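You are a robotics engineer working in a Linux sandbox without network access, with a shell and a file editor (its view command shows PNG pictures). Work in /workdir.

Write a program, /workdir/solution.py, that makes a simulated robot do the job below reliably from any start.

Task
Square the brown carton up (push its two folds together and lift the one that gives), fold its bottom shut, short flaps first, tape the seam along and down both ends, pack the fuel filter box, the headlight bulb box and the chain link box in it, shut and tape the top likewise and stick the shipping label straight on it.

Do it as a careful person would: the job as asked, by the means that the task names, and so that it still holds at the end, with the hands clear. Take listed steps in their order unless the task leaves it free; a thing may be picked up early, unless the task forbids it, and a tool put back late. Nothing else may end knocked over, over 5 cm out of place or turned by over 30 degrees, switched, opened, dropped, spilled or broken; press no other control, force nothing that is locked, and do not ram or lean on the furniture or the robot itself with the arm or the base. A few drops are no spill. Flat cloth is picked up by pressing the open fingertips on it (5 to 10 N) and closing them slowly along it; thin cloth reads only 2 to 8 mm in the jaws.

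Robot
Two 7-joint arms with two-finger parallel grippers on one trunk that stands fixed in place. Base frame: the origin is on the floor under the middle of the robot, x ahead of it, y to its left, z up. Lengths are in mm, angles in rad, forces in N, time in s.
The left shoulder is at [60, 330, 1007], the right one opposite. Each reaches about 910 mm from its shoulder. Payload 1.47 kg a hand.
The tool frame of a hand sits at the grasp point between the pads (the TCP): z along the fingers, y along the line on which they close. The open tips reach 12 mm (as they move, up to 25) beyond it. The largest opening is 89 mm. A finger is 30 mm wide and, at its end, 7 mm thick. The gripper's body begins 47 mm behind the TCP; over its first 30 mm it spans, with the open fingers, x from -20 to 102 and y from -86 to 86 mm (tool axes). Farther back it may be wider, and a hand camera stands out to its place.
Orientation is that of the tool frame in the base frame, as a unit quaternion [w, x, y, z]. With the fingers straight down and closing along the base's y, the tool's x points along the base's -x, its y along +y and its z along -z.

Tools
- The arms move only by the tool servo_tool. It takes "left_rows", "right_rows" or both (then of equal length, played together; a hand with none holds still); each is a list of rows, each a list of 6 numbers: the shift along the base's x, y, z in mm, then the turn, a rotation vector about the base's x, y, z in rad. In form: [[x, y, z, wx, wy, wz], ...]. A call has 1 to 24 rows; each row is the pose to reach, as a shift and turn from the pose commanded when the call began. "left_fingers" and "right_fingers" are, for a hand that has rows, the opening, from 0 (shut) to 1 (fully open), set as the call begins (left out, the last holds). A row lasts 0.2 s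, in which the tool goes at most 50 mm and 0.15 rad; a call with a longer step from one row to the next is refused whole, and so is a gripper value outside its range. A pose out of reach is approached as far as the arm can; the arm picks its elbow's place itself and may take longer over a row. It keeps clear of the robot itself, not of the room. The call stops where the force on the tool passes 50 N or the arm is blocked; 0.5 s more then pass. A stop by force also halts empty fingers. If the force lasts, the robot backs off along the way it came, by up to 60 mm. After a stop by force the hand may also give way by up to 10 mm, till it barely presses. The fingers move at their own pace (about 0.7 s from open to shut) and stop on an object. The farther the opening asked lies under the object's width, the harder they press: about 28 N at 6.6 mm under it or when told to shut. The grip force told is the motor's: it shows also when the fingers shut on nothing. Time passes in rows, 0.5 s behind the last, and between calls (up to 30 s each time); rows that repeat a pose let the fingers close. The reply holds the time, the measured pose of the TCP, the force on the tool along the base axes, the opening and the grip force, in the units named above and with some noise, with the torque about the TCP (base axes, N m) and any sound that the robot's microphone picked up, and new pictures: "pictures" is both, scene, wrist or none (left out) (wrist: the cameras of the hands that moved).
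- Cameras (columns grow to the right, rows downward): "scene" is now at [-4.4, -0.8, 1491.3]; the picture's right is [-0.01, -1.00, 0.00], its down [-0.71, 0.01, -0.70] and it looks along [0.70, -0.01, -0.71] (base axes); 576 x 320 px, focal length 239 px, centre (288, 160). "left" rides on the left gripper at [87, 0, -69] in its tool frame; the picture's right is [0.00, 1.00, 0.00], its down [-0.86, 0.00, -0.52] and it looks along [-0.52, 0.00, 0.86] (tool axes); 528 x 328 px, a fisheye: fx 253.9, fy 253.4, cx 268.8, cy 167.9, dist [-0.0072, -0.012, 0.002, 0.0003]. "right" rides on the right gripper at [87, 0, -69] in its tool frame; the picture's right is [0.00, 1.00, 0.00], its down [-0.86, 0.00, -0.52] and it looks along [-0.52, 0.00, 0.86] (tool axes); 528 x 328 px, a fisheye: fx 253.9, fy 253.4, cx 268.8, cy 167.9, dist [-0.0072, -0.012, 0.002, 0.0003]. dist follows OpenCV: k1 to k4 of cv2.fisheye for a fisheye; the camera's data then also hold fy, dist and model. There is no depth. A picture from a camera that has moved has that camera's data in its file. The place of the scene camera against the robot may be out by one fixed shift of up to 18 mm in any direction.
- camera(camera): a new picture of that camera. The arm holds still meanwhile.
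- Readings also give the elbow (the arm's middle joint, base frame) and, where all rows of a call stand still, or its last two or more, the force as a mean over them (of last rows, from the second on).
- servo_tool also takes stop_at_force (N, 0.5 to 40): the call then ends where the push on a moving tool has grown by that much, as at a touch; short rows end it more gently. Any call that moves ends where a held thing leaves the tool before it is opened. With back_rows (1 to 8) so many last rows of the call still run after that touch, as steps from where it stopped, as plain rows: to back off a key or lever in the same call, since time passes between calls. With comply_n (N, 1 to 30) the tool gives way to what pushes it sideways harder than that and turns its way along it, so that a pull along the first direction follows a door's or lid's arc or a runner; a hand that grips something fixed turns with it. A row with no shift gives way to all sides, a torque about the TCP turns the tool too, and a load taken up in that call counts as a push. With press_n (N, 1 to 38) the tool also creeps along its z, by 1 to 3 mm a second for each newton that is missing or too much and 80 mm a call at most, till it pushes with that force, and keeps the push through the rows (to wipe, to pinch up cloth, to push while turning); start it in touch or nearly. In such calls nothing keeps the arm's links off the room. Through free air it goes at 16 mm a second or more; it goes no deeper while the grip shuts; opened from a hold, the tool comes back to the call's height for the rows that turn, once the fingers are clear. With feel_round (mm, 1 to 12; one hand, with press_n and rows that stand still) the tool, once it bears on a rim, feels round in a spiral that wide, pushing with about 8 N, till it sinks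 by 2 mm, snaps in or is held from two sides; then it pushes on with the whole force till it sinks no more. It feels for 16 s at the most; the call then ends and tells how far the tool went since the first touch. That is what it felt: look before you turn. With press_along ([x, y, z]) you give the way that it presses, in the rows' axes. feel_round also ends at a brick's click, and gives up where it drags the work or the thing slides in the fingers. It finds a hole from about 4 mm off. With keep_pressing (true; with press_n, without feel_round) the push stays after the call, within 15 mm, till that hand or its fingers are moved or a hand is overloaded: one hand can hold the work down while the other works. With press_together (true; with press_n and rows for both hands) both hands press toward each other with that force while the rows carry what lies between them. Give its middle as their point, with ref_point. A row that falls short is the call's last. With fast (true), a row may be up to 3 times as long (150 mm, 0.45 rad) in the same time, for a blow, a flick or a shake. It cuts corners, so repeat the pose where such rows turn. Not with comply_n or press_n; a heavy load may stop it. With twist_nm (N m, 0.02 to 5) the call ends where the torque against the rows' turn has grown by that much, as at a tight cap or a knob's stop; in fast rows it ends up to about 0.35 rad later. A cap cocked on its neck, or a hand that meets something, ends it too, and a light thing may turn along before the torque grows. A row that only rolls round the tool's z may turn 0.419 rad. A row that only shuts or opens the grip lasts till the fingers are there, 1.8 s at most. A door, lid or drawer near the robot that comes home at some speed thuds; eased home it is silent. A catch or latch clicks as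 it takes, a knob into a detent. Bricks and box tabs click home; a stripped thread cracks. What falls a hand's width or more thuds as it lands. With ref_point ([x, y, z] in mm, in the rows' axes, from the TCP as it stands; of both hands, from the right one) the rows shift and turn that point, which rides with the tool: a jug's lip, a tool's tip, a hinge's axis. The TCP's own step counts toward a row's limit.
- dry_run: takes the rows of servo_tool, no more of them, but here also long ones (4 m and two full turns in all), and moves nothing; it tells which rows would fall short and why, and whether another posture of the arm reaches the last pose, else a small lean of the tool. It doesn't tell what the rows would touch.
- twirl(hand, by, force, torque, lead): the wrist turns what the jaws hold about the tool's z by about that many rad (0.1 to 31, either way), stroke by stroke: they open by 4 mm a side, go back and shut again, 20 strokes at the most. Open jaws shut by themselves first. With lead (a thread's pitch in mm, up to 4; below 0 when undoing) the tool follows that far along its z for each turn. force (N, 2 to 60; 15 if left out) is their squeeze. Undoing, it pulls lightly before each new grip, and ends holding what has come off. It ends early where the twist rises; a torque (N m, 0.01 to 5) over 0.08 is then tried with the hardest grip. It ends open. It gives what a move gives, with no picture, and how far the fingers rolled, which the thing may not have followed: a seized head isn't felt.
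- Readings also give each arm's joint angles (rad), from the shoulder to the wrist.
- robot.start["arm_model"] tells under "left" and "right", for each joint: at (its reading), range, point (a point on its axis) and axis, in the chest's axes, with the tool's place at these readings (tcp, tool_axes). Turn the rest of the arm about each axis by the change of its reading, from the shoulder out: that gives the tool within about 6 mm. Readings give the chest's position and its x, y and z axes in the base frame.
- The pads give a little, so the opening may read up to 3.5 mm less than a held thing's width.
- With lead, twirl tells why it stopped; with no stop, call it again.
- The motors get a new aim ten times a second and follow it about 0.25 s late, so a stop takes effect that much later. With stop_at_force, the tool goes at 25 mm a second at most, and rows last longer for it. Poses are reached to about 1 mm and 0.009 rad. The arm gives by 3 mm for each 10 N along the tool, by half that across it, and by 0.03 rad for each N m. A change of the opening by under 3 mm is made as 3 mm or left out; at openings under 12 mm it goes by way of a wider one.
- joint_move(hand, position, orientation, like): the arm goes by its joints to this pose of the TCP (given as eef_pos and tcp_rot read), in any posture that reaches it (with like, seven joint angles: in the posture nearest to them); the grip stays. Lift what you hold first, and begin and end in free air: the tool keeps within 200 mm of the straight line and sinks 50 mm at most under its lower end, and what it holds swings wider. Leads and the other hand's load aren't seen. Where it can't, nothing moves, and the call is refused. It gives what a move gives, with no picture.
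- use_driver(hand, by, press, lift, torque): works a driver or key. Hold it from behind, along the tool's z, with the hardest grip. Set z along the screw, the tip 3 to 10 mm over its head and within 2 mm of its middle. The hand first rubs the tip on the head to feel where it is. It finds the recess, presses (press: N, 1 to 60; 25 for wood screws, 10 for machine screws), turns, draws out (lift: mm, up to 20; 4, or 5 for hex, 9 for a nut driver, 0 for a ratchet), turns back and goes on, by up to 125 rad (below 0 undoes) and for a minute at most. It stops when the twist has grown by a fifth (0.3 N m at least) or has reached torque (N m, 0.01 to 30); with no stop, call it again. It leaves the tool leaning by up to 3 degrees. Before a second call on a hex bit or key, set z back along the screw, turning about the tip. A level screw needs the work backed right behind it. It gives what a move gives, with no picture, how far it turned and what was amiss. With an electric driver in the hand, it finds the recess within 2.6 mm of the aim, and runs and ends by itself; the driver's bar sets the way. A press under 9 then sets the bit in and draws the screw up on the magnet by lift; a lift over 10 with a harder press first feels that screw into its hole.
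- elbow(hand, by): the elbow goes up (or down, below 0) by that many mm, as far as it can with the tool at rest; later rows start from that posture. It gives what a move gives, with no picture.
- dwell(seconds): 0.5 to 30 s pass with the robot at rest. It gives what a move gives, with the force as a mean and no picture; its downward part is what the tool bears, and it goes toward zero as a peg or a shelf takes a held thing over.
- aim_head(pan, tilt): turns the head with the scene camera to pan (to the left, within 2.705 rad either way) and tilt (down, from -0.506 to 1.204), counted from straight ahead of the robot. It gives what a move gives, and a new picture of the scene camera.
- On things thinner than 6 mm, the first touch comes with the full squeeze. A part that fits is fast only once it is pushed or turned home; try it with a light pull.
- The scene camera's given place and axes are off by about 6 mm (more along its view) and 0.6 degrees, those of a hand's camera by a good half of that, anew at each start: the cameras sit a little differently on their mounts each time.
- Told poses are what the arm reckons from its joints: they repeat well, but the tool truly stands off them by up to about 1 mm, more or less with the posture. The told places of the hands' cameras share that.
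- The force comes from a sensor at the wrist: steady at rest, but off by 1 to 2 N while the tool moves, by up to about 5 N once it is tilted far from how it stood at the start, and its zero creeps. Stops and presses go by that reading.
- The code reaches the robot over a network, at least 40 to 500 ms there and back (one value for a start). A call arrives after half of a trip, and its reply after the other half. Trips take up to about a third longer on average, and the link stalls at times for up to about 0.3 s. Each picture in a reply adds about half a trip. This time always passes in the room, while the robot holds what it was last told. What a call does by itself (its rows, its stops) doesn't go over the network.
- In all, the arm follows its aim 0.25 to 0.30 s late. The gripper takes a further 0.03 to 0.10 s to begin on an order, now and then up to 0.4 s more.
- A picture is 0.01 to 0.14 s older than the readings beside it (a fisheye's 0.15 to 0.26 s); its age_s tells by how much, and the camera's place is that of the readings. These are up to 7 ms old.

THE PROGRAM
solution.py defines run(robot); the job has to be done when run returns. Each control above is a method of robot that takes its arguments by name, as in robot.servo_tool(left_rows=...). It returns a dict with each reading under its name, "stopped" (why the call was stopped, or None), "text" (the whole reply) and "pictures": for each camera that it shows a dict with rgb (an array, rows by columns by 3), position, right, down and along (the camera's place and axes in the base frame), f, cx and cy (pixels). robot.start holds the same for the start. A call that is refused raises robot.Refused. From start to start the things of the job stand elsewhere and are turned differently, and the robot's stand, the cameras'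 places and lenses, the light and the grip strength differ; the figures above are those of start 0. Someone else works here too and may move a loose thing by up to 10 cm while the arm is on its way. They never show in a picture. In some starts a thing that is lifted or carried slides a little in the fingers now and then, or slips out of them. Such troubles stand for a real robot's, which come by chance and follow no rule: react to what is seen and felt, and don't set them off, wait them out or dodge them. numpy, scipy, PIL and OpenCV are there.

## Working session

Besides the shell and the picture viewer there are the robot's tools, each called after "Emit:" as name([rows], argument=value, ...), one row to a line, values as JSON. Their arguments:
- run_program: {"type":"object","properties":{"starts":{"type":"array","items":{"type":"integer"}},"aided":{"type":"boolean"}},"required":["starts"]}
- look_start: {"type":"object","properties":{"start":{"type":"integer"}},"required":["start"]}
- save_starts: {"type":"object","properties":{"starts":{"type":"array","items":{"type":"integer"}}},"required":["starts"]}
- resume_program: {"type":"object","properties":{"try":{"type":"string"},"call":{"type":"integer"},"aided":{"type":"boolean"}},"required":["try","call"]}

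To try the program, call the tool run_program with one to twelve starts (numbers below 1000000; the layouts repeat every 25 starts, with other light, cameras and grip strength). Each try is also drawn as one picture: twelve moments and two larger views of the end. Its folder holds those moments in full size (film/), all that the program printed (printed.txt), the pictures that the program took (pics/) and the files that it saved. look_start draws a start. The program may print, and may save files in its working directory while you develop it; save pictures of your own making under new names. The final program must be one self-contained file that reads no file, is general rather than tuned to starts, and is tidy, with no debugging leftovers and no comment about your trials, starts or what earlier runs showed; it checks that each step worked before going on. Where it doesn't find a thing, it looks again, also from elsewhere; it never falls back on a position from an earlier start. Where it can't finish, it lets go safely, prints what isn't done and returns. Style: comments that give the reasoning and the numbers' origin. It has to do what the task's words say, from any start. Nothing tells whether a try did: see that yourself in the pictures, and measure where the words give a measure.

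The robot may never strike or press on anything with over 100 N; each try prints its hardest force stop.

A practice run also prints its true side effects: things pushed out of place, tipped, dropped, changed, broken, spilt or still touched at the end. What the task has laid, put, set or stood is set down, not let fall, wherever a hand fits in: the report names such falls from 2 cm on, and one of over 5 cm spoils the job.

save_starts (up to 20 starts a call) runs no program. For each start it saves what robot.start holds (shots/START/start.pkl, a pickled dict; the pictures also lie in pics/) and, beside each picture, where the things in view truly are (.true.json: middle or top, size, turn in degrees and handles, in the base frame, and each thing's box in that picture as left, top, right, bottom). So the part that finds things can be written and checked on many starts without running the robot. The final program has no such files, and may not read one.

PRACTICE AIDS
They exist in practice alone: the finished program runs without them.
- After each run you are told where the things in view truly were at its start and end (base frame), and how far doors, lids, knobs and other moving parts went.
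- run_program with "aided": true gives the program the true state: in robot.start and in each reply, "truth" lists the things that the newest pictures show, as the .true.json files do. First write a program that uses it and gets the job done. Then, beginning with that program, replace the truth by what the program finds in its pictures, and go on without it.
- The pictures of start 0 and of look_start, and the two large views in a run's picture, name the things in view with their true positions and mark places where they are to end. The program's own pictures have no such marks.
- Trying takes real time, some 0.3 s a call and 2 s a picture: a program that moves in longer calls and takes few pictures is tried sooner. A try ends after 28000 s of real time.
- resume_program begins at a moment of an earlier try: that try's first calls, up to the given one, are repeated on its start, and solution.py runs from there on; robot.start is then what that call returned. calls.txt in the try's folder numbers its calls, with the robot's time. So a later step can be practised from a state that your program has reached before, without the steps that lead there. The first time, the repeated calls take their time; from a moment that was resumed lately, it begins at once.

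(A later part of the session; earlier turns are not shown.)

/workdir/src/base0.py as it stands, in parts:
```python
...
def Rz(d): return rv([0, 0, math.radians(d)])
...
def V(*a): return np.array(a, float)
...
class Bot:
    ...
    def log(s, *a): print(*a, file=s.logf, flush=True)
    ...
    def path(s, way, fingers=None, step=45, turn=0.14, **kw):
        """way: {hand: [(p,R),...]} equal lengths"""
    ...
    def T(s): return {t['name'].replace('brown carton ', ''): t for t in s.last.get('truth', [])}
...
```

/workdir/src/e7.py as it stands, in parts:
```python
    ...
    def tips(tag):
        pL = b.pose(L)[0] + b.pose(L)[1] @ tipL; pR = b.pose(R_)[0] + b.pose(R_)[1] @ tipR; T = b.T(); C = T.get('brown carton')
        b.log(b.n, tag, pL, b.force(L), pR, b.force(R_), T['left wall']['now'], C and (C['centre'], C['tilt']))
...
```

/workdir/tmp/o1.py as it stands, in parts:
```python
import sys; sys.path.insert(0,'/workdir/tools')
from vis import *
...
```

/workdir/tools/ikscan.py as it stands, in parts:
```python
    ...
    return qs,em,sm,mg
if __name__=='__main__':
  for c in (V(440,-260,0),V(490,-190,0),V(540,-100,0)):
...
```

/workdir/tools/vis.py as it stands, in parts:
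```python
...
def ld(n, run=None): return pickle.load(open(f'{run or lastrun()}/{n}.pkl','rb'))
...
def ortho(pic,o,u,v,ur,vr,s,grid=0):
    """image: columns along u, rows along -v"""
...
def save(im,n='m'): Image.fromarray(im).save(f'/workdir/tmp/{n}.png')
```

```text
truly, at the end (base frame, mm): fuel filter box middle [417.0, 31.0, 822.0], turned 71.0 degrees; brown carton inside top [573.0, -183.0, 879.0], turned 178.0 degrees; headlight bulb box middle [509.0, 210.0, 820.0], turned -88.0 degrees; chain link box middle [528.0, 103.0, 814.0], turned 6.0 degrees; shipping label middle [536.0, -18.0, 875.0], turned -96.0 degrees; red tape gun middle [575.0, -654.0, 829.0], turned 5.0 degrees; label stand middle [553.0, -20.0, 837.0], turned -96.0 degrees; brown carton back top flap middle [419.0, -307.0, 811.0], turned to 0.0 degrees (shut 90.0, open 0.0); brown carton front top flap middle [569.0, -311.0, 802.0], turned to -0.0 degrees (shut 90.0, open 0.0); brown carton left top flap middle [599.0, -308.0, 808.0], turned to 0.0 degrees (shut 90.0, open 0.0); carton leaflet middle [869.0, -610.0, 924.0], turned -90.0 degrees
truly, parts that move: brown carton back bottom flap turns from 90 (shut) to 0 (open) degrees: 0 at the start, 0 to 0 on the way, 0 at the end; brown carton back wall turns from 90 (shut) to 0 (open) degrees: 178 at the start, 178 to 178 on the way, 178 at the end; brown carton back top flap turns from 90 (shut) to 0 (open) degrees: 0 at the start, 0 to 0 on the way, 0 at the end; brown carton front bottom flap turns from 90 (shut) to 0 (open) degrees: -0 at the start, -0 to -0 on the way, -0 at the end; brown carton left bottom flap turns from 90 (shut) to 0 (open) degrees: 0 at the start, 0 to 0 on the way, 0 at the end; brown carton left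 wall turns from 90 (shut) to 0 (open) degrees: 2 at the start, 2 to 2 on the way, 2 at the end; brown carton front top flap turns from 90 (shut) to 0 (open) degrees: -0 at the start, -0 to -0 on the way, -0 at the end; brown carton left top flap turns from 90 (shut) to 0 (open) degrees: 0 at the start, 0 to 0 on the way, 0 at the end

start 45: the program ran to its end; ended at 24 s after 17 calls; force stops 0; side effects: none; picture: runs/038_start45/film.png
truly, at the start (base frame, mm): fuel filter box middle [462.0, 147.0, 822.0], turned 1.0 degrees; brown carton inside top [558.0, -185.0, 878.0], turned -90.0 degrees; headlight bulb box middle [614.0, 167.0, 820.0], turned 155.0 degrees; chain link box middle [534.0, 248.0, 814.0], turned -177.0 degrees; shipping label middle [672.0, 40.0, 875.0], turned -90.0 degrees; brown carton left bottom flap middle [518.0, -155.0, 808.0], turned to 0.0 degrees (shut 90.0, open 0.0); brown carton front bottom flap middle [514.0, -185.0, 802.0], turned to 0.0 degrees (shut 90.0, open 0.0); brown carton left wall middle [600.0, -155.0, 808.0], turned to 2.0 degrees (shut 90.0, open 0.0); brown carton back bottom flap middle [514.0, -335.0, 811.0], turned to 0.0 degrees (shut 90.0, open 0.0); brown carton back wall middle [600.0, -335.0, 811.0], turned to 178.0 degrees (shut 90.0, open 0.0); brown carton left top flap middle [682.0, -155.0, 808.0], turned to 0.0 degrees (shut 90.0, open 0.0); brown carton front top flap middle [686.0, -185.0, 802.0], turned to 0.0 degrees (shut 90.0, open 0.0); brown carton back top flap middle [686.0, -335.0, 811.0], turned to 0.0 degrees (shut 90.0, open 0.0); label stand middle [690.0, 40.0, 837.0], turned -90.0 degrees
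truly, at the end (base frame, mm): brown carton middle [600.0, -185.0, 802.0], turned -90.0 degrees; fuel filter box middle [462.0, 147.0, 822.0], turned 1.0 degrees; brown carton inside top [558.0, -185.0, 878.0], turned -90.0 degrees; headlight bulb box middle [614.0, 167.0, 820.0], turned 155.0 degrees; chain link box middle [534.0, 248.0, 814.0], turned -177.0 degrees; shipping label middle [672.0, 40.0, 875.0], turned -90.0 degrees; red tape gun middle [609.0, -576.0, 829.0], turned 10.0 degrees; brown carton right bottom flap middle [518.0, -365.0, 804.0], turned to -0.0 degrees (shut 90.0, open 0.0); brown carton right wall middle [600.0, -365.0, 804.0], turned to 2.0 degrees (shut 90.0, open 0.0); brown carton back bottom flap middle [514.0, -335.0, 811.0], turned to 0.0 degrees (shut 90.0, open 0.0); brown carton back wall middle [600.0, -335.0, 811.0], turned to 178.0 degrees (shut 90.0, open 0.0); brown carton right top flap middle [682.0, -365.0, 804.0], turned to -0.0 degrees (shut 90.0, open 0.0); brown carton back top flap middle [686.0, -335.0, 811.0], turned to 0.0 degrees (shut 90.0, open 0.0); label stand middle [690.0, 40.0, 837.0], turned -90.0 degrees; carton leaflet middle [919.0, -560.0, 924.0], turned -90.0 degrees
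truly, parts that move: brown carton left bottom flap turns from 90 (shut) to 0 (open) degrees: 0 at the start, 0 to 0 on the way, 0 at the end; brown carton front bottom flap turns from 90 (shut) to 0 (open) degrees: 0 at the start, 0 to 0 on the way, 0 at the end; brown carton left wall turns from 90 (shut) to 0 (open) degrees: 2 at the start, 2 to 2 on the way, 2 at the end; brown carton back bottom flap turns from 90 (shut) to 0 (open) degrees: 0 at the start, 0 to 0 on the way, 0 at the end; brown carton back wall turns from 90 (shut) to 0 (open) degrees: 178 at the start, 178 to 178 on the way, 178 at the end; brown carton left top flap turns from 90 (shut) to 0 (open) degrees: 0 at the start, 0 to 0 on the way, 0 at the end; brown carton front top flap turns from 90 (shut) to 0 (open) degrees: 0 at the start, 0 to 0 on the way, 0 at the end; brown carton back top flap turns from 90 (shut) to 0 (open) degrees: 0 at the start, 0 to 0 on the way, 0 at the end

start 46: the program ran to its end; ended at 26 s after 17 calls; force stops 0; side effects: none; picture: runs/038_start46/film.png
truly, at the start (base frame, mm): brown carton middle [461.0, -138.0, 802.0], turned -84.0 degrees; fuel filter box middle [438.0, 27.0, 822.0], turned 20.0 degrees; brown carton inside top [419.0, -142.0, 879.0], turned -84.0 degrees; headlight bulb box middle [419.0, 112.0, 820.0], turned -9.0 degrees; chain link box middle [503.0, 295.0, 814.0], turned 114.0 degrees; shipping label middle [571.0, 60.0, 875.0], turned -55.0 degrees; brown carton left bottom flap middle [376.0, -116.0, 808.0], turned to 0.0 degrees (shut 90.0, open 0.0); brown carton front bottom flap middle [375.0, -147.0, 802.0], turned to -0.0 degrees (shut 90.0, open 0.0); brown carton left wall middle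 [458.0, -108.0, 808.0], turned to 2.0 degrees (shut 90.0, open 0.0); brown carton back bottom flap middle [391.0, -296.0, 811.0], turned to 0.0 degrees (shut 90.0, open 0.0); label stand middle [586.0, 71.0, 837.0], turned -55.0 degrees; brown carton back wall middle [476.0, -287.0, 811.0], turned to 178.0 degrees (shut 90.0, open 0.0); brown carton left top flap middle [540.0, -100.0, 808.0], turned to 0.0 degrees (shut 90.0, open 0.0); brown carton front top flap middle [547.0, -129.0, 802.0], turned to -0.0 degrees (shut 90.0, open 0.0); brown carton back top flap middle [562.0, -278.0, 811.0], turned to 0.0 degrees (shut 90.0, open 0.0)
truly, at the end (base frame, mm): brown carton middle [461.0, -138.0, 802.0], turned -84.0 degrees; fuel filter box middle [438.0, 27.0, 822.0], turned 20.0 degrees; brown carton inside top [419.0, -142.0, 879.0], turned -84.0 degrees; headlight bulb box middle [419.0, 112.0, 820.0], turned -9.0 degrees; chain link box middle [503.0, 295.0, 814.0], turned 114.0 degrees; shipping label middle [571.0, 60.0, 875.0], turned -55.0 degrees; red tape gun middle [551.0, -481.0, 829.0], turned 27.0 degrees; brown carton back wall middle [476.0, -287.0, 811.0], turned to 178.0 degrees (shut 90.0, open 0.0); brown carton right top flap middle [562.0, -309.0, 804.0], turned to -0.0 degrees (shut 90.0, open 0.0); brown carton back bottom flap middle [391.0, -296.0, 811.0], turned to 0.0 degrees (shut 90.0, open 0.0); brown carton back top flap middle [562.0, -278.0, 811.0], turned to 0.0 degrees (shut 90.0, open 0.0); label stand middle [586.0, 71.0, 837.0], turned -55.0 degrees; brown carton left top flap middle [540.0, -100.0, 808.0], turned to 0.0 degrees (shut 90.0, open 0.0); brown carton left wall middle [458.0, -108.0, 808.0], turned to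 2.0 degrees (shut 90.0, open 0.0); brown carton front bottom flap middle [375.0, -147.0, 802.0], turned to -0.0 degrees (shut 90.0, open 0.0); brown carton front top flap middle [547.0, -129.0, 802.0], turned to -0.0 degrees (shut 90.0, open 0.0)
truly, parts that move: brown carton left bottom flap turns from 90 (shut) to 0 (open) degrees: 0 at the start, 0 to 0 on the way, 0 at the end; brown carton front bottom flap turns from 90 (shut) to 0 (open) degrees: -0 at the start, -0 to -0 on the way, -0 at the end; brown carton left wall turns from 90 (shut) to 0 (open) degrees: 2 at the start, 2 to 2 on the way, 2 at the end; brown carton back bottom flap turns from 90 (shut) to 0 (open) degrees: 0 at the start, 0 to 0 on the way, 0 at the end; brown carton back wall turns from 90 (shut) to 0 (open) degrees: 178 at the start, 178 to 178 on the way, 178 at the end; brown carton left top flap turns from 90 (shut) to 0 (open) degrees: 0 at the start, 0 to 0 on the way, 0 at the end; brown carton front top flap turns from 90 (shut) to 0 (open) degrees: -0 at the start, -0 to -0 on the way, -0 at the end; brown carton back top flap turns from 90 (shut) to 0 (open) degrees: 0 at the start, 0 to 0 on the way, 0 at the end

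start 47: the program ran to its end; ended at 23 s after 17 calls; force stops 0; side effects: none; picture: runs/038_start47/film.png
truly, at the start (base frame, mm): brown carton middle [486.0, -242.0, 802.0], turned -94.0 degrees; fuel filter box middle [423.0, 0.0, 822.0], turned -162.0 degrees; brown carton inside top [444.0, -239.0, 878.0], turned -94.0 degrees; headlight bulb box middle [409.0, 115.0, 820.0], turned 146.0 degrees; chain link box middle [581.0, 135.0, 814.0], turned 180.0 degrees; shipping label middle [556.0, -19.0, 875.0], turned -98.0 degrees; brown carton front bottom flap middle [400.0, -236.0, 802.0], turned to 0.0 degrees (shut 90.0, open 0.0); brown carton left bottom flap middle [406.0, -206.0, 808.0], turned to 0.0 degrees (shut 90.0, open 0.0); brown carton back bottom flap middle [390.0, -385.0, 811.0], turned to 0.0 degrees (shut 90.0, open 0.0); brown carton left wall middle [489.0, -212.0, 808.0], turned to 2.0 degrees (shut 90.0, open 0.0); brown carton back wall middle [476.0, -391.0, 811.0], turned to 178.0 degrees (shut 90.0, open 0.0); label stand middle [574.0, -21.0, 837.0], turned -98.0 degrees; brown carton left top flap middle [571.0, -218.0, 808.0], turned to 0.0 degrees (shut 90.0, open 0.0); brown carton front top flap middle [573.0, -248.0, 802.0], turned to 0.0 degrees (shut 90.0, open 0.0); brown carton back top flap middle [562.0, -398.0, 811.0], turned to 0.0 degrees (shut 90.0, open 0.0)
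truly, at the end (base frame, mm): brown carton middle [486.0, -242.0, 802.0], turned -94.0 degrees; fuel filter box middle [423.0, 0.0, 822.0], turned -162.0 degrees; brown carton inside top [444.0, -239.0, 878.0], turned -94.0 degrees; headlight bulb box middle [409.0, 115.0, 820.0], turned 146.0 degrees; chain link box middle [581.0, 135.0, 814.0], turned 180.0 degrees; shipping label middle [556.0, -19.0, 875.0], turned -98.0 degrees; red tape gun middle [535.0, -631.0, 829.0], turned 6.0 degrees; brown carton right wall middle [474.0, -422.0, 804.0], turned to 2.0 degrees (shut 90.0, open 0.0); brown carton right bottom flap middle [391.0, -416.0, 804.0], turned to -0.0 degrees (shut 90.0, open 0.0); brown carton back wall middle [476.0, -391.0, 811.0], turned to 178.0 degrees (shut 90.0, open 0.0); brown carton back top flap middle [562.0, -398.0, 811.0], turned to 0.0 degrees (shut 90.0, open 0.0); brown carton back bottom flap middle [390.0, -385.0, 811.0], turned to 0.0 degrees (shut 90.0, open 0.0); label stand middle [574.0, -21.0, 837.0], turned -98.0 degrees; carton leaflet middle [869.0, -610.0, 924.0], turned -90.0 degrees
truly, parts that move: brown carton front bottom flap turns from 90 (shut) to 0 (open) degrees: 0 at the start, 0 to 0 on the way, 0 at the end; brown carton left bottom flap turns from 90 (shut) to 0 (open) degrees: 0 at the start, 0 to 0 on the way, 0 at the end; brown carton back bottom flap turns from 90 (shut) to 0 (open) degrees: 0 at the start, 0 to 0 on the way, 0 at the end; brown carton left wall turns from 90 (shut) to 0 (open) degrees: 2 at the start, 2 to 2 on the way, 2 at the end; brown carton back wall turns from 90 (shut) to 0 (open) degrees: 178 at the start, 178 to 178 on the way, 178 at the end; brown carton left top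 flap turns from 90 (shut) to 0 (open) degrees: 0 at the start, 0 to 0 on the way, 0 at the end; brown carton front top flap turns from 90 (shut) to 0 (open) degrees: 0 at the start, 0 to 0 on the way, 0 at the end; brown carton back top flap turns from 90 (shut) to 0 (open) degrees: 0 at the start, 0 to 0 on the way, 0 at the end

start 48: the program ran to its end; ended at 24 s after 17 calls; force stops 0; side effects: none; picture: runs/038_start48/film.png
truly, at the start (base frame, mm): brown carton middle [561.0, -171.0, 802.0], turned -88.0 degrees; fuel filter box middle [504.0, 35.0, 822.0], turned -80.0 degrees; brown carton inside top [519.0, -172.0, 878.0], turned -88.0 degrees; headlight bulb box middle [528.0, 128.0, 820.0], turned 176.0 degrees; chain link box middle [550.0, 283.0, 814.0], turned 93.0 degrees; shipping label middle [671.0, 113.0, 875.0], turned -95.0 degrees; brown carton back bottom flap middle [480.0, -324.0, 811.0], turned to 0.0 degrees (shut 90.0, open 0.0); brown carton front bottom flap middle [475.0, -174.0, 802.0], turned to 0.0 degrees (shut 90.0, open 0.0); brown carton left bottom flap middle [478.0, -144.0, 808.0], turned to 0.0 degrees (shut 90.0, open 0.0); brown carton back wall middle [566.0, -321.0, 811.0], turned to 178.0 degrees (shut 90.0, open 0.0); brown carton left wall middle [560.0, -141.0, 808.0], turned to 2.0 degrees (shut 90.0, open 0.0); brown carton back top flap middle [652.0, -318.0, 811.0], turned to 0.0 degrees (shut 90.0, open 0.0); brown carton left top flap middle [643.0, -138.0, 808.0], turned to 0.0 degrees (shut 90.0, open 0.0); brown carton front top flap middle [648.0, -168.0, 802.0], turned to 0.0 degrees (shut 90.0, open 0.0); red tape gun middle [612.0, -525.0, 829.0], turned 18.0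 degrees; label stand middle [689.0, 111.0, 837.0], turned -95.0 degrees
truly, at the end (base frame, mm): brown carton middle [561.0, -171.0, 802.0], turned -88.0 degrees; fuel filter box middle [504.0, 35.0, 822.0], turned -80.0 degrees; brown carton inside top [519.0, -172.0, 878.0], turned -88.0 degrees; headlight bulb box middle [528.0, 128.0, 820.0], turned 176.0 degrees; chain link box middle [550.0, 283.0, 814.0], turned 93.0 degrees; shipping label middle [671.0, 113.0, 875.0], turned -95.0 degrees; red tape gun middle [612.0, -525.0, 829.0], turned 18.0 degrees; brown carton back wall middle [566.0, -321.0, 811.0], turned to 178.0 degrees (shut 90.0, open 0.0); brown carton right top flap middle [650.0, -348.0, 804.0], turned to -0.0 degrees (shut 90.0, open 0.0); brown carton back bottom flap middle [480.0, -324.0, 811.0], turned to 0.0 degrees (shut 90.0, open 0.0); brown carton back top flap middle [652.0, -318.0, 811.0], turned to 0.0 degrees (shut 90.0, open 0.0); label stand middle [689.0, 111.0, 837.0], turned -95.0 degrees; carton leaflet middle [919.0, -510.0, 924.0], turned -90.0 degrees
truly, parts that move: brown carton back bottom flap turns from 90 (shut) to 0 (open) degrees: 0 at the start, 0 to 0 on the way, 0 at the end; brown carton front bottom flap turns from 90 (shut) to 0 (open) degrees: 0 at the start, 0 to 0 on the way, 0 at the end; brown carton left bottom flap turns from 90 (shut) to 0 (open) degrees: 0 at the start, 0 to 0 on the way, 0 at the end; brown carton back wall turns from 90 (shut) to 0 (open) degrees: 178 at the start, 178 to 178 on the way, 178 at the end; brown carton left wall turns from 90 (shut) to 0 (open) degrees: 2 at the start, 2 to 2 on the way, 2 at the end; brown carton back top flap turns from 90 (shut) to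 0 (open) degrees: 0 at the start, 0 to 0 on the way, 0 at the end; brown carton left top flap turns from 90 (shut) to 0 (open) degrees: 0 at the start, 0 to 0 on the way, 0 at the end; brown carton front top flap turns from 90 (shut) to 0 (open) degrees: 0 at the start, 0 to 0 on the way, 0 at the end

start 49: the program ran to its end; ended at 30 s after 17 calls; force stops 0; side effects: none; picture: runs/038_start49/film.png
truly, at the start (base frame, mm): brown carton middle [496.0, -234.0, 802.0], turned -85.0 degrees; fuel filter box middle [739.0, -45.0, 822.0], turned 151.0 degrees; brown carton inside top [454.0, -238.0, 879.0], turned -85.0 degrees; headlight bulb box middle [541.0, 228.0, 820.0], turned 42.0 degrees; chain link box middle [418.0, 6.0, 814.0], turned -129.0 degrees; shipping label middle [558.0, -2.0, 875.0], turned -87.0 degrees; brown carton left bottom flap middle [411.0, -212.0, 808.0], turned to 0.0 degrees (shut 90.0, open 0.0); brown carton front bottom flap middle [410.0, -242.0, 802.0], turned to -0.0 degrees (shut 90.0, open 0.0); brown carton left wall middle [493.0, -204.0, 808.0], turned to 2.0 degrees (shut 90.0, open 0.0); brown carton back bottom flap middle [423.0, -391.0, 811.0], turned to 0.0 degrees (shut 90.0, open 0.0); brown carton left top flap middle [575.0, -197.0, 808.0], turned to 0.0 degrees (shut 90.0, open 0.0); brown carton back wall middle [509.0, -384.0, 811.0], turned to 178.0 degrees (shut 90.0, open 0.0); brown carton front top flap middle [582.0, -227.0, 802.0], turned to -0.0 degrees (shut 90.0, open 0.0); brown carton back top flap middle [595.0, -376.0, 811.0], turned to 0.0 degrees (shut 90.0, open 0.0); label stand middle [575.0, -1.0, 837.0], turned -87.0 degrees; red tape gun middle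 [565.0, -555.0, 829.0], turned 2.0 degrees
truly, at the end (base frame, mm): brown carton middle [496.0, -234.0, 802.0], turned -85.0 degrees; fuel filter box middle [739.0, -45.0, 822.0], turned 151.0 degrees; brown carton inside top [454.0, -238.0, 879.0], turned -85.0 degrees; headlight bulb box middle [541.0, 228.0, 820.0], turned 42.0 degrees; chain link box middle [418.0, 6.0, 814.0], turned -129.0 degrees; shipping label middle [558.0, -2.0, 875.0], turned -87.0 degrees; red tape gun middle [565.0, -555.0, 829.0], turned 2.0 degrees; brown carton back wall middle [509.0, -384.0, 811.0], turned to 178.0 degrees (shut 90.0, open 0.0); brown carton back bottom flap middle [423.0, -391.0, 811.0], turned to 0.0 degrees (shut 90.0, open 0.0); brown carton back top flap middle [595.0, -376.0, 811.0], turned to 0.0 degrees (shut 90.0, open 0.0); label stand middle [575.0, -1.0, 837.0], turned -87.0 degrees; carton leaflet middle [869.0, -560.0, 924.0], turned -90.0 degrees; brown carton front bottom flap middle [410.0, -242.0, 802.0], turned to -0.0 degrees (shut 90.0, open 0.0); brown carton front top flap middle [582.0, -227.0, 802.0], turned to -0.0 degrees (shut 90.0, open 0.0); brown carton left wall middle [493.0, -204.0, 808.0], turned to 2.0 degrees (shut 90.0, open 0.0); brown carton left bottom flap middle [411.0, -212.0, 808.0], turned to 0.0 degrees (shut 90.0, open 0.0)
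truly, parts that move: brown carton left bottom flap turns from 90 (shut) to 0 (open) degrees: 0 at the start, 0 to 0 on the way, 0 at the end; brown carton front bottom flap turns from 90 (shut) to 0 (open) degrees: -0 at the start, -0 to -0 on the way, -0 at the end; brown carton left wall turns from 90 (shut) to 0 (open) degrees: 2 at the start, 2 to 2 on the way, 2 at the end; brown carton back bottom flap turns from 90 (shut) to 0 (open) degrees: 0 at the start, 0 to 0 on the way, 0 at the end; brown carton left top flap turns from 90 (shut) to 0 (open) degrees: 0 at the start, 0 to 0 on the way, 0 at the end; brown carton back wall turns from 90 (shut) to 0 (open) degrees: 178 at the start, 178 to 178 on the way, 178 at the end; brown carton front top flap turns from 90 (shut) to 0 (open) degrees: -0 at the start, -0 to -0 on the way, -0 at the end; brown carton back top flap turns from 90 (shut) to 0 (open) degrees: 0 at the start, 0 to 0 on the way, 0 at the end
```

```bash
cd /workdir
cat > tools/lay.py <<'E'
import sys; sys.path.insert(0,'/workdir/tools')
from vis import *
def rundir(n): return glob.glob(f'/workdir/runs/03[678]_start{n+25}')[0]
def truth(n): return pickle.load(open(rundir(n)+'/T.pkl','rb'))
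if __name__=='__main__':
    ims=[]
    for n in range(25):
        a=ortho(ld('survey_left',rundir(n))[0],(0,0,800),(0,-1,0),(1,0,0),(-520,130),(300,920),0.28)
        b=ortho(ld('survey_right',rundir(n))[0],(0,0,800),(0,-1,0),(1,0,0),(130,850),(300,920),0.28)
        im=np.hstack([a,b]); cv2.putText(im,str(n),(2,14),0,0.5,(0,255,255)); im[:, -2:]=255; im[-2:]=255; ims.append(im)
    save(np.vstack([np.hstack(ims[i:i+5]) for i in range(0,25,5)]))
E
python3 tools/lay.py
```

```text
(no output)
```

View /workdir/tmp/m.png

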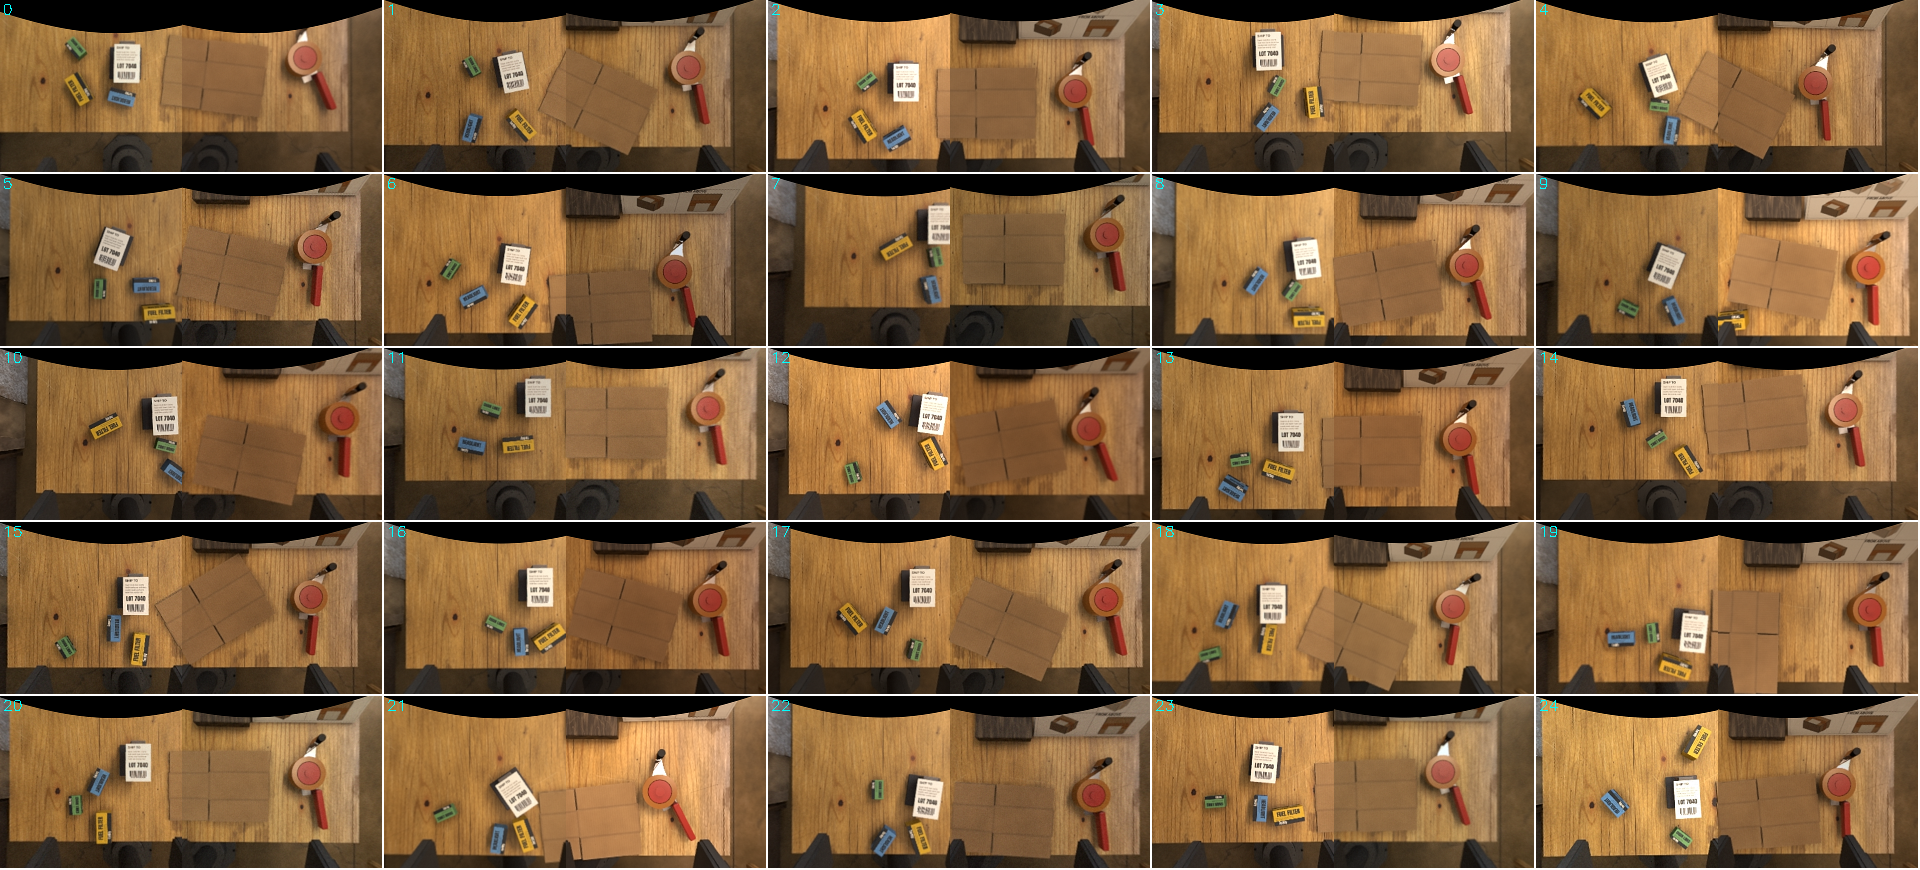

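```bash
cd /workdir
cat > src/vision.py <<'E'
def project(pic, P):
    d = np.asarray(P, np.float32) - np.float32(pic['position'])
    x, y, z = (d @ np.float32(pic[k]) for k in ('right', 'down', 'along'))
    r = np.hypot(x, y) + 1e-6
    t = np.arctan2(r, z); t2 = t * t; k = pic['dist']
    s = t * (1 + t2 * (k[0] + t2 * (k[1] + t2 * (k[2] + t2 * k[3])))) / r
    return np.stack([pic['cx'] - .5 + pic['f'] * s * x, pic['cy'] - .5 + pic['fy'] * s * y], -1).astype(np.float32)

def logrgb(pic):
    if 'log' not in pic: pic['log'] = np.log(pic['rgb'].astype(np.float32) + 12)
    return pic['log']

def overhead(pic, img, centre, yaw, half, px):
    """img as it lies on the level plane through centre; axis 0 along yaw, axis 1 to the left of it."""
    a, b = (np.arange(-round(h / px), round(h / px) + 1) * px for h in half)
    M = Rz(yaw)
    P = centre + a[:, None, None] * M[:, 0] + b[None, :, None] * M[:, 1]
    return cv2.remap(img, project(pic, P), None, cv2.INTER_LINEAR, borderMode=cv2.BORDER_REPLICATE), P
E
cat > tools/chroma.py <<'E'
from lay import *
exec(open('/workdir/src/vision.py').read())
np.set_printoptions(precision=2)
for n in range(0,25,2):
    T=truth(n); o=[]
    for cam,names in (('survey_left',('fuel filter box','headlight bulb box','chain link box','shipping label')),('survey_right',('back wall','red tape gun'))):
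        pic=ld(cam,rundir(n))[0]; lg=logrgb(pic)
        f=np.dstack([lg[...,0]-lg[...,1],lg[...,2]-lg[...,1],lg[...,1]])
        w=np.median(overhead(pic,f,V(600,100 if 'left' in cam else -400,800),0,(140,300),4)[0].reshape(-1,3),0)
        o.append(w)
        for k in names:
            t=T[k]; c=V(*t['centre']); c[2]=t.get('foot_top_z',[0,812])[1]
            if 'gun' in k: c=c+Rz(t['yaw'])@V(38,16,0)
            o.append(np.median(overhead(pic,f,c,t.get('yaw',0),(25,15),2)[0].reshape(-1,3),0)-w)
    print(n,*o)
E
cd tools && python3 chroma.py
```

```text
0 [ 0.28 -0.51  4.86] [-0.04 -0.36  0.  ] [-0.46  0.64 -0.1 ] [-0.48  0.16 -0.1 ] [-0.23  0.41  0.52] [ 0.31 -0.41  4.74] [ 0.01 -0.   -0.01] [ 0.27  0.25 -0.06]
2 [ 0.31 -0.5   4.99] [-0.05 -0.32  0.02] [-0.43  0.64 -0.2 ] [-0.47  0.16 -0.04] [-0.27  0.42  0.52] [ 0.3  -0.4   4.72] [ 0.01 -0.   -0.02] [ 0.5   0.25 -0.39]
4 [ 0.3  -0.51  4.92] [-0.05 -0.39 -0.02] [-0.46  0.63 -0.06] [-0.45  0.13  0.03] [-0.22  0.38  0.51] [ 0.32 -0.44  4.77] [ 0.01  0.   -0.06] [ 0.42  0.25 -0.35]
6 [ 0.32 -0.54  4.9 ] [-0.06 -0.22  0.14] [-0.49  0.68 -0.26] [-0.48  0.14 -0.26] [-0.23  0.42  0.49] [ 0.29 -0.41  4.69] [ 0.    0.02 -0.12] [ 0.49  0.26 -0.49]
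8 [ 0.28 -0.51  4.99] [-0.05 -0.25  0.05] [-0.46  0.66 -0.18] [-0.43  0.18 -0.06] [-0.24  0.42  0.5 ] [ 0.32 -0.42  4.77] [ 0.    0.   -0.04] [ 0.46  0.26 -0.35]
10 [ 0.3  -0.52  4.77] [-0.06 -0.29  0.02] [-0.43  0.64 -0.18] [-0.44  0.19  0.09] [-0.23  0.43  0.52] [ 0.35 -0.47  4.62] [ 0.    0.02 -0.07] [ 0.55  0.27 -0.42]
12 [ 0.33 -0.54  4.97] [-0.07 -0.19  0.16] [-0.45  0.66 -0.17] [-0.48  0.18 -0.15] [-0.31  0.47  0.57] [ 0.37 -0.47  4.55] [ 0.   -0.01 -0.06] [ 0.46  0.25 -0.32]
14 [ 0.32 -0.54  4.83] [-0.07 -0.2   0.19] [-0.49  0.68 -0.13] [-0.45  0.15  0.1 ] [-0.24  0.43  0.58] [ 0.31 -0.42  4.83] [ 0.01  0.   -0.02] [ 0.3   0.27 -0.12]
16 [ 0.3  -0.53  4.87] [-0.06 -0.22  0.15] [-0.48  0.68 -0.05] [-0.46  0.18 -0.05] [-0.23  0.43  0.53] [ 0.37 -0.46  4.57] [ 0.   -0.   -0.06] [ 0.48  0.25 -0.31]
18 [ 0.3  -0.52  4.9 ] [-0.04 -0.32  0.1 ] [-0.49  0.66 -0.25] [-0.48  0.12 -0.2 ] [-0.23  0.4   0.52] [ 0.28 -0.44  4.87] [ 0.    0.   -0.09] [ 0.4   0.25 -0.32]
20 [ 0.3  -0.53  4.84] [-0.04 -0.33  0.06] [-0.47  0.66 -0.25] [-0.49  0.14 -0.1 ] [-0.23  0.42  0.5 ] [ 0.26 -0.4   4.79] [ 0.01 -0.   -0.03] [ 0.37  0.26 -0.16]
22 [ 0.3  -0.52  4.89] [-0.05 -0.23  0.03] [-0.49  0.68 -0.26] [-0.44  0.18 -0.16] [-0.23  0.42  0.53] [ 0.3  -0.41  4.7 ] [-0.    0.03 -0.09] [ 0.61  0.26 -0.55]
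24 [ 0.27 -0.53  5.11] [-0.09 -0.21  0.24] [-0.48  0.68 -0.24] [-0.43  0.18 -0.09] [-0.26  0.49  0.46] [ 0.31 -0.44  4.75] [ 0.    0.   -0.06] [ 0.43  0.25 -0.36]
```

```bash
cd /workdir/tools && cat > t1.py <<'E'
from lay import *
exec(open('/workdir/src/vision.py').read())
rows=[]
for n in (3,14,21,23):
    T=truth(n); pic=ld('flat',rundir(n))[0]; lg=logrgb(pic); c=(V(*T['brown carton']['centre'])+V(*T['back wall']['centre']))/2; c[2]=811
    o=overhead(pic,lg,c,T['brown carton']['yaw']+90,(165,225),1)[0][::-1,::-1]
    rgb=np.exp(o)-12; ch=cv2.GaussianBlur(o[...,2]-o[...,1],(0,0),1.5)
    rows.append(np.vstack([rgb,np.dstack([(ch+.65)*700]*3)]))
save(np.clip(np.hstack(rows),0,255).astype(np.uint8))
E
python3 t1.py
```

```text
(no output)
```

View /workdir/tmp/m.png

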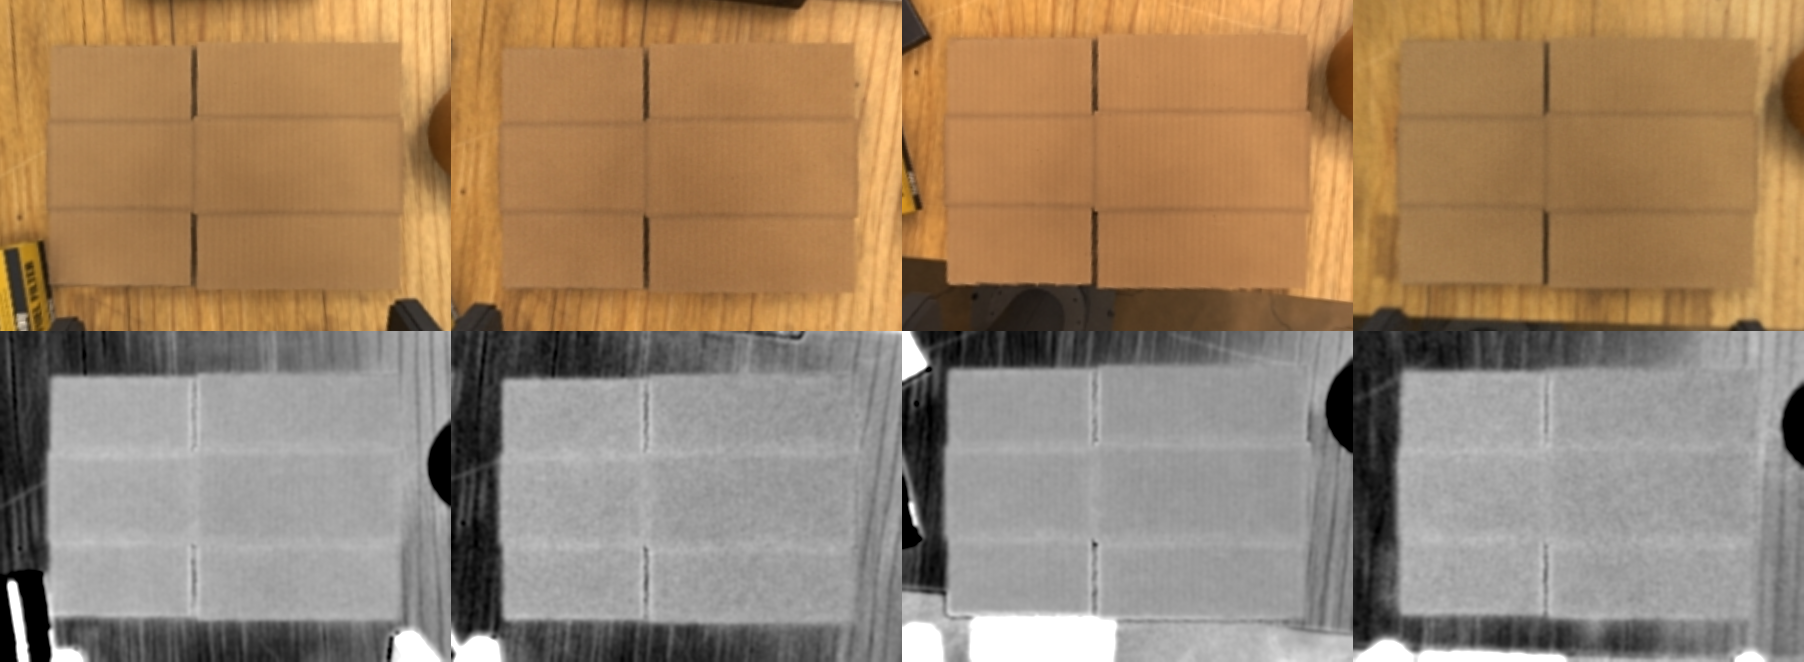

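```bash
cd /workdir && cat > src/vision.py <<'E'
def project(pic, P):
    d = np.asarray(P, np.float32) - np.float32(pic['position'])
    x, y, z = (d @ np.float32(pic[k]) for k in ('right', 'down', 'along'))
    r = np.hypot(x, y) + 1e-6
    t = np.arctan2(r, z); t2 = t * t; k = pic['dist']
    s = t * (1 + t2 * (k[0] + t2 * (k[1] + t2 * (k[2] + t2 * k[3])))) / r
    return np.stack([pic['cx'] - .5 + pic['f'] * s * x, pic['cy'] - .5 + pic['fy'] * s * y], -1).astype(np.float32)

def tones(pic):
    """log brightness, redness, blueness"""
    if 'tones' not in pic:
        r, g, b = np.log(pic['rgb'].astype(np.float32) + 12).transpose(2, 0, 1)
        pic['tones'] = np.dstack([g, r - g, b - g])
    return pic['tones']

def overhead(pic, centre, yaw, half, px):
    a, b = (np.arange(-round(h / px), round(h / px) + 1) * px for h in half)
    M = Rz(yaw)
    P = centre + a[:, None, None] * M[:, 0] + b[None, :, None] * M[:, 1]
    return cv2.remap(tones(pic), project(pic, P), None, cv2.INTER_LINEAR, borderMode=cv2.BORDER_REPLICATE), P

def ramp(v, lo, hi): return np.clip((v - lo) / (hi - lo), 0, 1)
COLOURS = {
    'yellow': lambda g, r, b: ramp(-b, .60, .70) * ramp(-r, -.40, -.33) * ramp(r, 0, .1) * ramp(g, 3.8, 4.1),
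    'blue': lambda g, r, b: ramp(b - r, .12, .22) * ramp(b, -.05, .03) * ramp(g, 3.6, 3.9),
    'green': lambda g, r, b: ramp(-r, 0, .08) * ramp(-b, .12, .22) * ramp(g, 3.6, 3.9),
    'red': lambda g, r, b: ramp(r + b, .15, .28) * ramp(r, .35, .45),
    'white': lambda g, r, b: ramp(g, 4.95, 5.15) * ramp(b - r, -.35, -.25),
    'card': lambda g, r, b: ramp(-abs(b + .42), -.12, -.06) * ramp(-abs(r - .31), -.14, -.08) * ramp(g, 3.9, 4.2),
}
def response(img, kind, axis, px):
    if kind in COLOURS: return COLOURS[kind](*img.transpose(2, 0, 1))
    w = max(1, round(2 / px)) if kind == 'edge' else max(2, round(5 / px))
    k = [max(1, round(3 / px)) | 1] * 2; k[axis] = round(14 / px) | 1
    s = cv2.blur(img if kind == 'edge' else img[..., 0], tuple(k))
    lo, hi = np.roll(s, w, axis), np.roll(s, -w, axis)
    r = np.sqrt((hi - lo) ** 2 @ np.float32([1, 4, 4])) if kind == 'edge' else np.maximum(np.minimum(lo, hi) - s, 0)
    return r / (r + .12)

def outline(hx, hy, z, kind='edge', weight=1):
    return [(kind, z, s * hx, s * hx, -hy, hy, weight) for s in (-1, 1)] + [(kind, z, -hx, hx, s * hy, s * hy, weight) for s in (-1, 1)]

def sweep(pic, model, at, reach, yaws, px):
    half = [max(abs(v) for m in model for v in m[i:i + 2]) + reach + 8 + 3 * px for i in (2, 4)]
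    n = round(reach / px); best = (-9,)
    total = sum(max(m[6], 0) for m in model)
    for yaw in yaws:
        planes, sums, score = {}, {}, 0
        for kind, z, x0, x1, y0, y1, weight in model:
            if z not in planes: planes[z] = overhead(pic, V(at[0], at[1], TABLE + z), yaw, half, px)[0]
            key = kind, z, int(x0 != x1)
            if key not in sums: sums[key] = cv2.integral(response(planes[z], kind, key[2], px))
            S = sums[key]; ci, cj = (planes[z].shape[0] // 2 - n, planes[z].shape[1] // 2 - n)
            i0, i1, j0, j1 = ci + round(x0 / px), ci + round(x1 / px) + 1, cj + round(y0 / px), cj + round(y1 / px) + 1
            w = lambda i, j: S[i:i + 2 * n + 1, j:j + 2 * n + 1]
            score = score + (w(i1, j1) - w(i0, j1) - w(i1, j0) + w(i0, j0)) * weight / total / ((i1 - i0) * (j1 - j0))
        i, j = np.unravel_index(np.argmax(score), score.shape)
        if score[i, j] > best[0]: best = score[i, j], V(at[0], at[1], TABLE) + Rz(yaw) @ V(i - n, j - n, 0) * px, yaw
    return best

def match(pic, model, at, yaw, reach, spread):
    size = max(abs(v) for m in model for v in m[2:6])
    for px in (3, 1.5, 0.75) if size > 80 else (2, 1, 0.5):
        step = math.degrees(px / size) * (1.6 if px > 1.5 else 1)
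        k = math.ceil(spread / step)
        score, at, yaw = sweep(pic, model, at, reach, yaw + step * np.arange(-k, k + 1), px)
        reach, spread = 2 * px, step
    return score, at, (yaw + 180) % 360 - 180
TABLE = 800
FLAT = [('edge', 11, s * 123, s * 123, -177, 27, 1) for s in (-1, 1)] + [('edge', 11, s * 119.5, s * 119.5, 33, 177, .7) for s in (-1, 1)] + \
    [('edge', 11, -120, 120, -177, -177, 1), ('edge', 11, -118, 118, 175, 175, 1), ('line', 11, 50, 118, 30, 30, 1.5), ('line', 11, -118, -50, 30, 30, 1.5),
     ('card', 11, -115, 115, -170, 170, 2)]
def box_model(colour, l, w, h):
    return outline(l / 2, w / 2, h) + [(colour, h, -l / 2, l / 2, -w / 2, w / 2, 2)]
BOXES = {'fuel filter box': ('yellow', 100, 50, 45), 'headlight bulb box': ('blue', 85, 45, 40), 'chain link box': ('green', 65, 40, 28)}
LABEL = outline(57, 38, 75) + [('white', 75, -57, 57, -38, 38, 3)]
GUN = [('red', 40, -55, 68, -9, 9, 2), ('red', 55, 106, 158, 7, 59, 2), ('edge', 40, -55, 68, -14, -14, 1), ('edge', 40, -55, 68, 14, 14, 1),
       ('edge', 40, -55, -55, -10, 10, .5)] + [('edge', 55, 132 + s * 38, 132 + s * 38, 27, 39, .5) for s in (-1, 1)] + [('edge', 55, 126, 138, 33 + s * 38, 33 + s * 38, .5) for s in (-1, 1)]
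E
cat > tools/t2.py <<'E'
from lay import *
import time
exec(open('/workdir/src/vision.py').read())
E={}; ims=[]
for n in range(25):
    T=truth(n); o=''
    def ev(k,pic,model,c,yaw,reach,spread,mod=360):
        global o
        t0=time.time(); s,p,y=match(pic,model,c+V(7,-9,0),yaw+3,reach,spread); e=np.r_[(p-c)[:2],(y-yaw+mod/2)%mod-mod/2,s,time.time()-t0]; E.setdefault(k,[]).append(e); return p,y
    c=(V(*T['brown carton']['centre'])+V(*T['back wall']['centre']))/2
    ev('flat',ld('flat',rundir(n))[0],FLAT,c,T['brown carton']['yaw']+90,30,10)
    for k,v in BOXES.items(): ev(k,ld(k.split()[0],rundir(n))[0],box_model(*v),V(*T[k]['centre']),T[k]['yaw'],30,90,180)
    t=T['shipping label']; ev('label',ld('shipping',rundir(n))[0],LABEL,V(*t['centre']),t['yaw']+90,30,90,180)
    t=T['red tape gun']; pic=ld('gun',rundir(n))[0]; p,y=ev('gun',pic,GUN,V(*t['centre'])-Rz(t['yaw'])@V(94,17,0),t['yaw'],30,20)
    if n%8==0: 
        M=Rz(y); ims.append(np.hstack([ortho(pic,p+V(0,0,z),M[:,0],M[:,1],(-80,270),(-60,100),2,20) for z in (40,55)]))
np.set_printoptions(precision=2)
for k,e in E.items(): e=np.array(e); print(k,'mean',e.mean(0),'sd',e.std(0),'min',e.min(0),'max',e.max(0))
pickle.dump(E,open('/workdir/tmp/E.pkl','wb')); save(np.vstack(ims[:2]))
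E
cd tools; python3 t2.py
```

```text
flat mean [-0.2   0.73 -0.03  0.7   0.19] sd [2.46 2.71 0.28 0.03 0.05] min [-6.27 -6.02 -0.84  0.63  0.12] max [3.27 6.76 0.38 0.74 0.28]
fuel filter box mean [0.17 0.14 0.02 0.76 0.07] sd [2.34 2.2  0.46 0.01 0.02] min [-4.3  -7.29 -0.67  0.73  0.05] max [3.62 4.25 1.05 0.79 0.1 ]
headlight bulb box mean [0.52 0.05 0.04 0.8  0.06] sd [2.44 2.58 0.51 0.01 0.01] min [-5.13 -7.63 -0.64  0.77  0.04] max [5.21 4.19 0.71 0.83 0.07]
chain link box mean [ 0.65  0.07 -0.09  0.8   0.04] sd [2.47 2.32 0.59 0.01 0.01] min [-4.29 -6.83 -0.88  0.76  0.03] max [4.09 4.3  1.24 0.82 0.06]
label mean [ 0.71 -0.03  0.    0.86  0.09] sd [2.46 2.33 0.35 0.02 0.02] min [-4.29 -7.3  -0.72  0.82  0.06] max [4.12 4.18 0.79 0.89 0.12]
gun mean [-2.69 -0.41 -2.16  0.88  0.21] sd [2.74 2.2  0.4  0.01 0.05] min [-9.9  -5.83 -2.97  0.87  0.14] max [ 1.87  3.69 -1.35  0.9   0.31]
```

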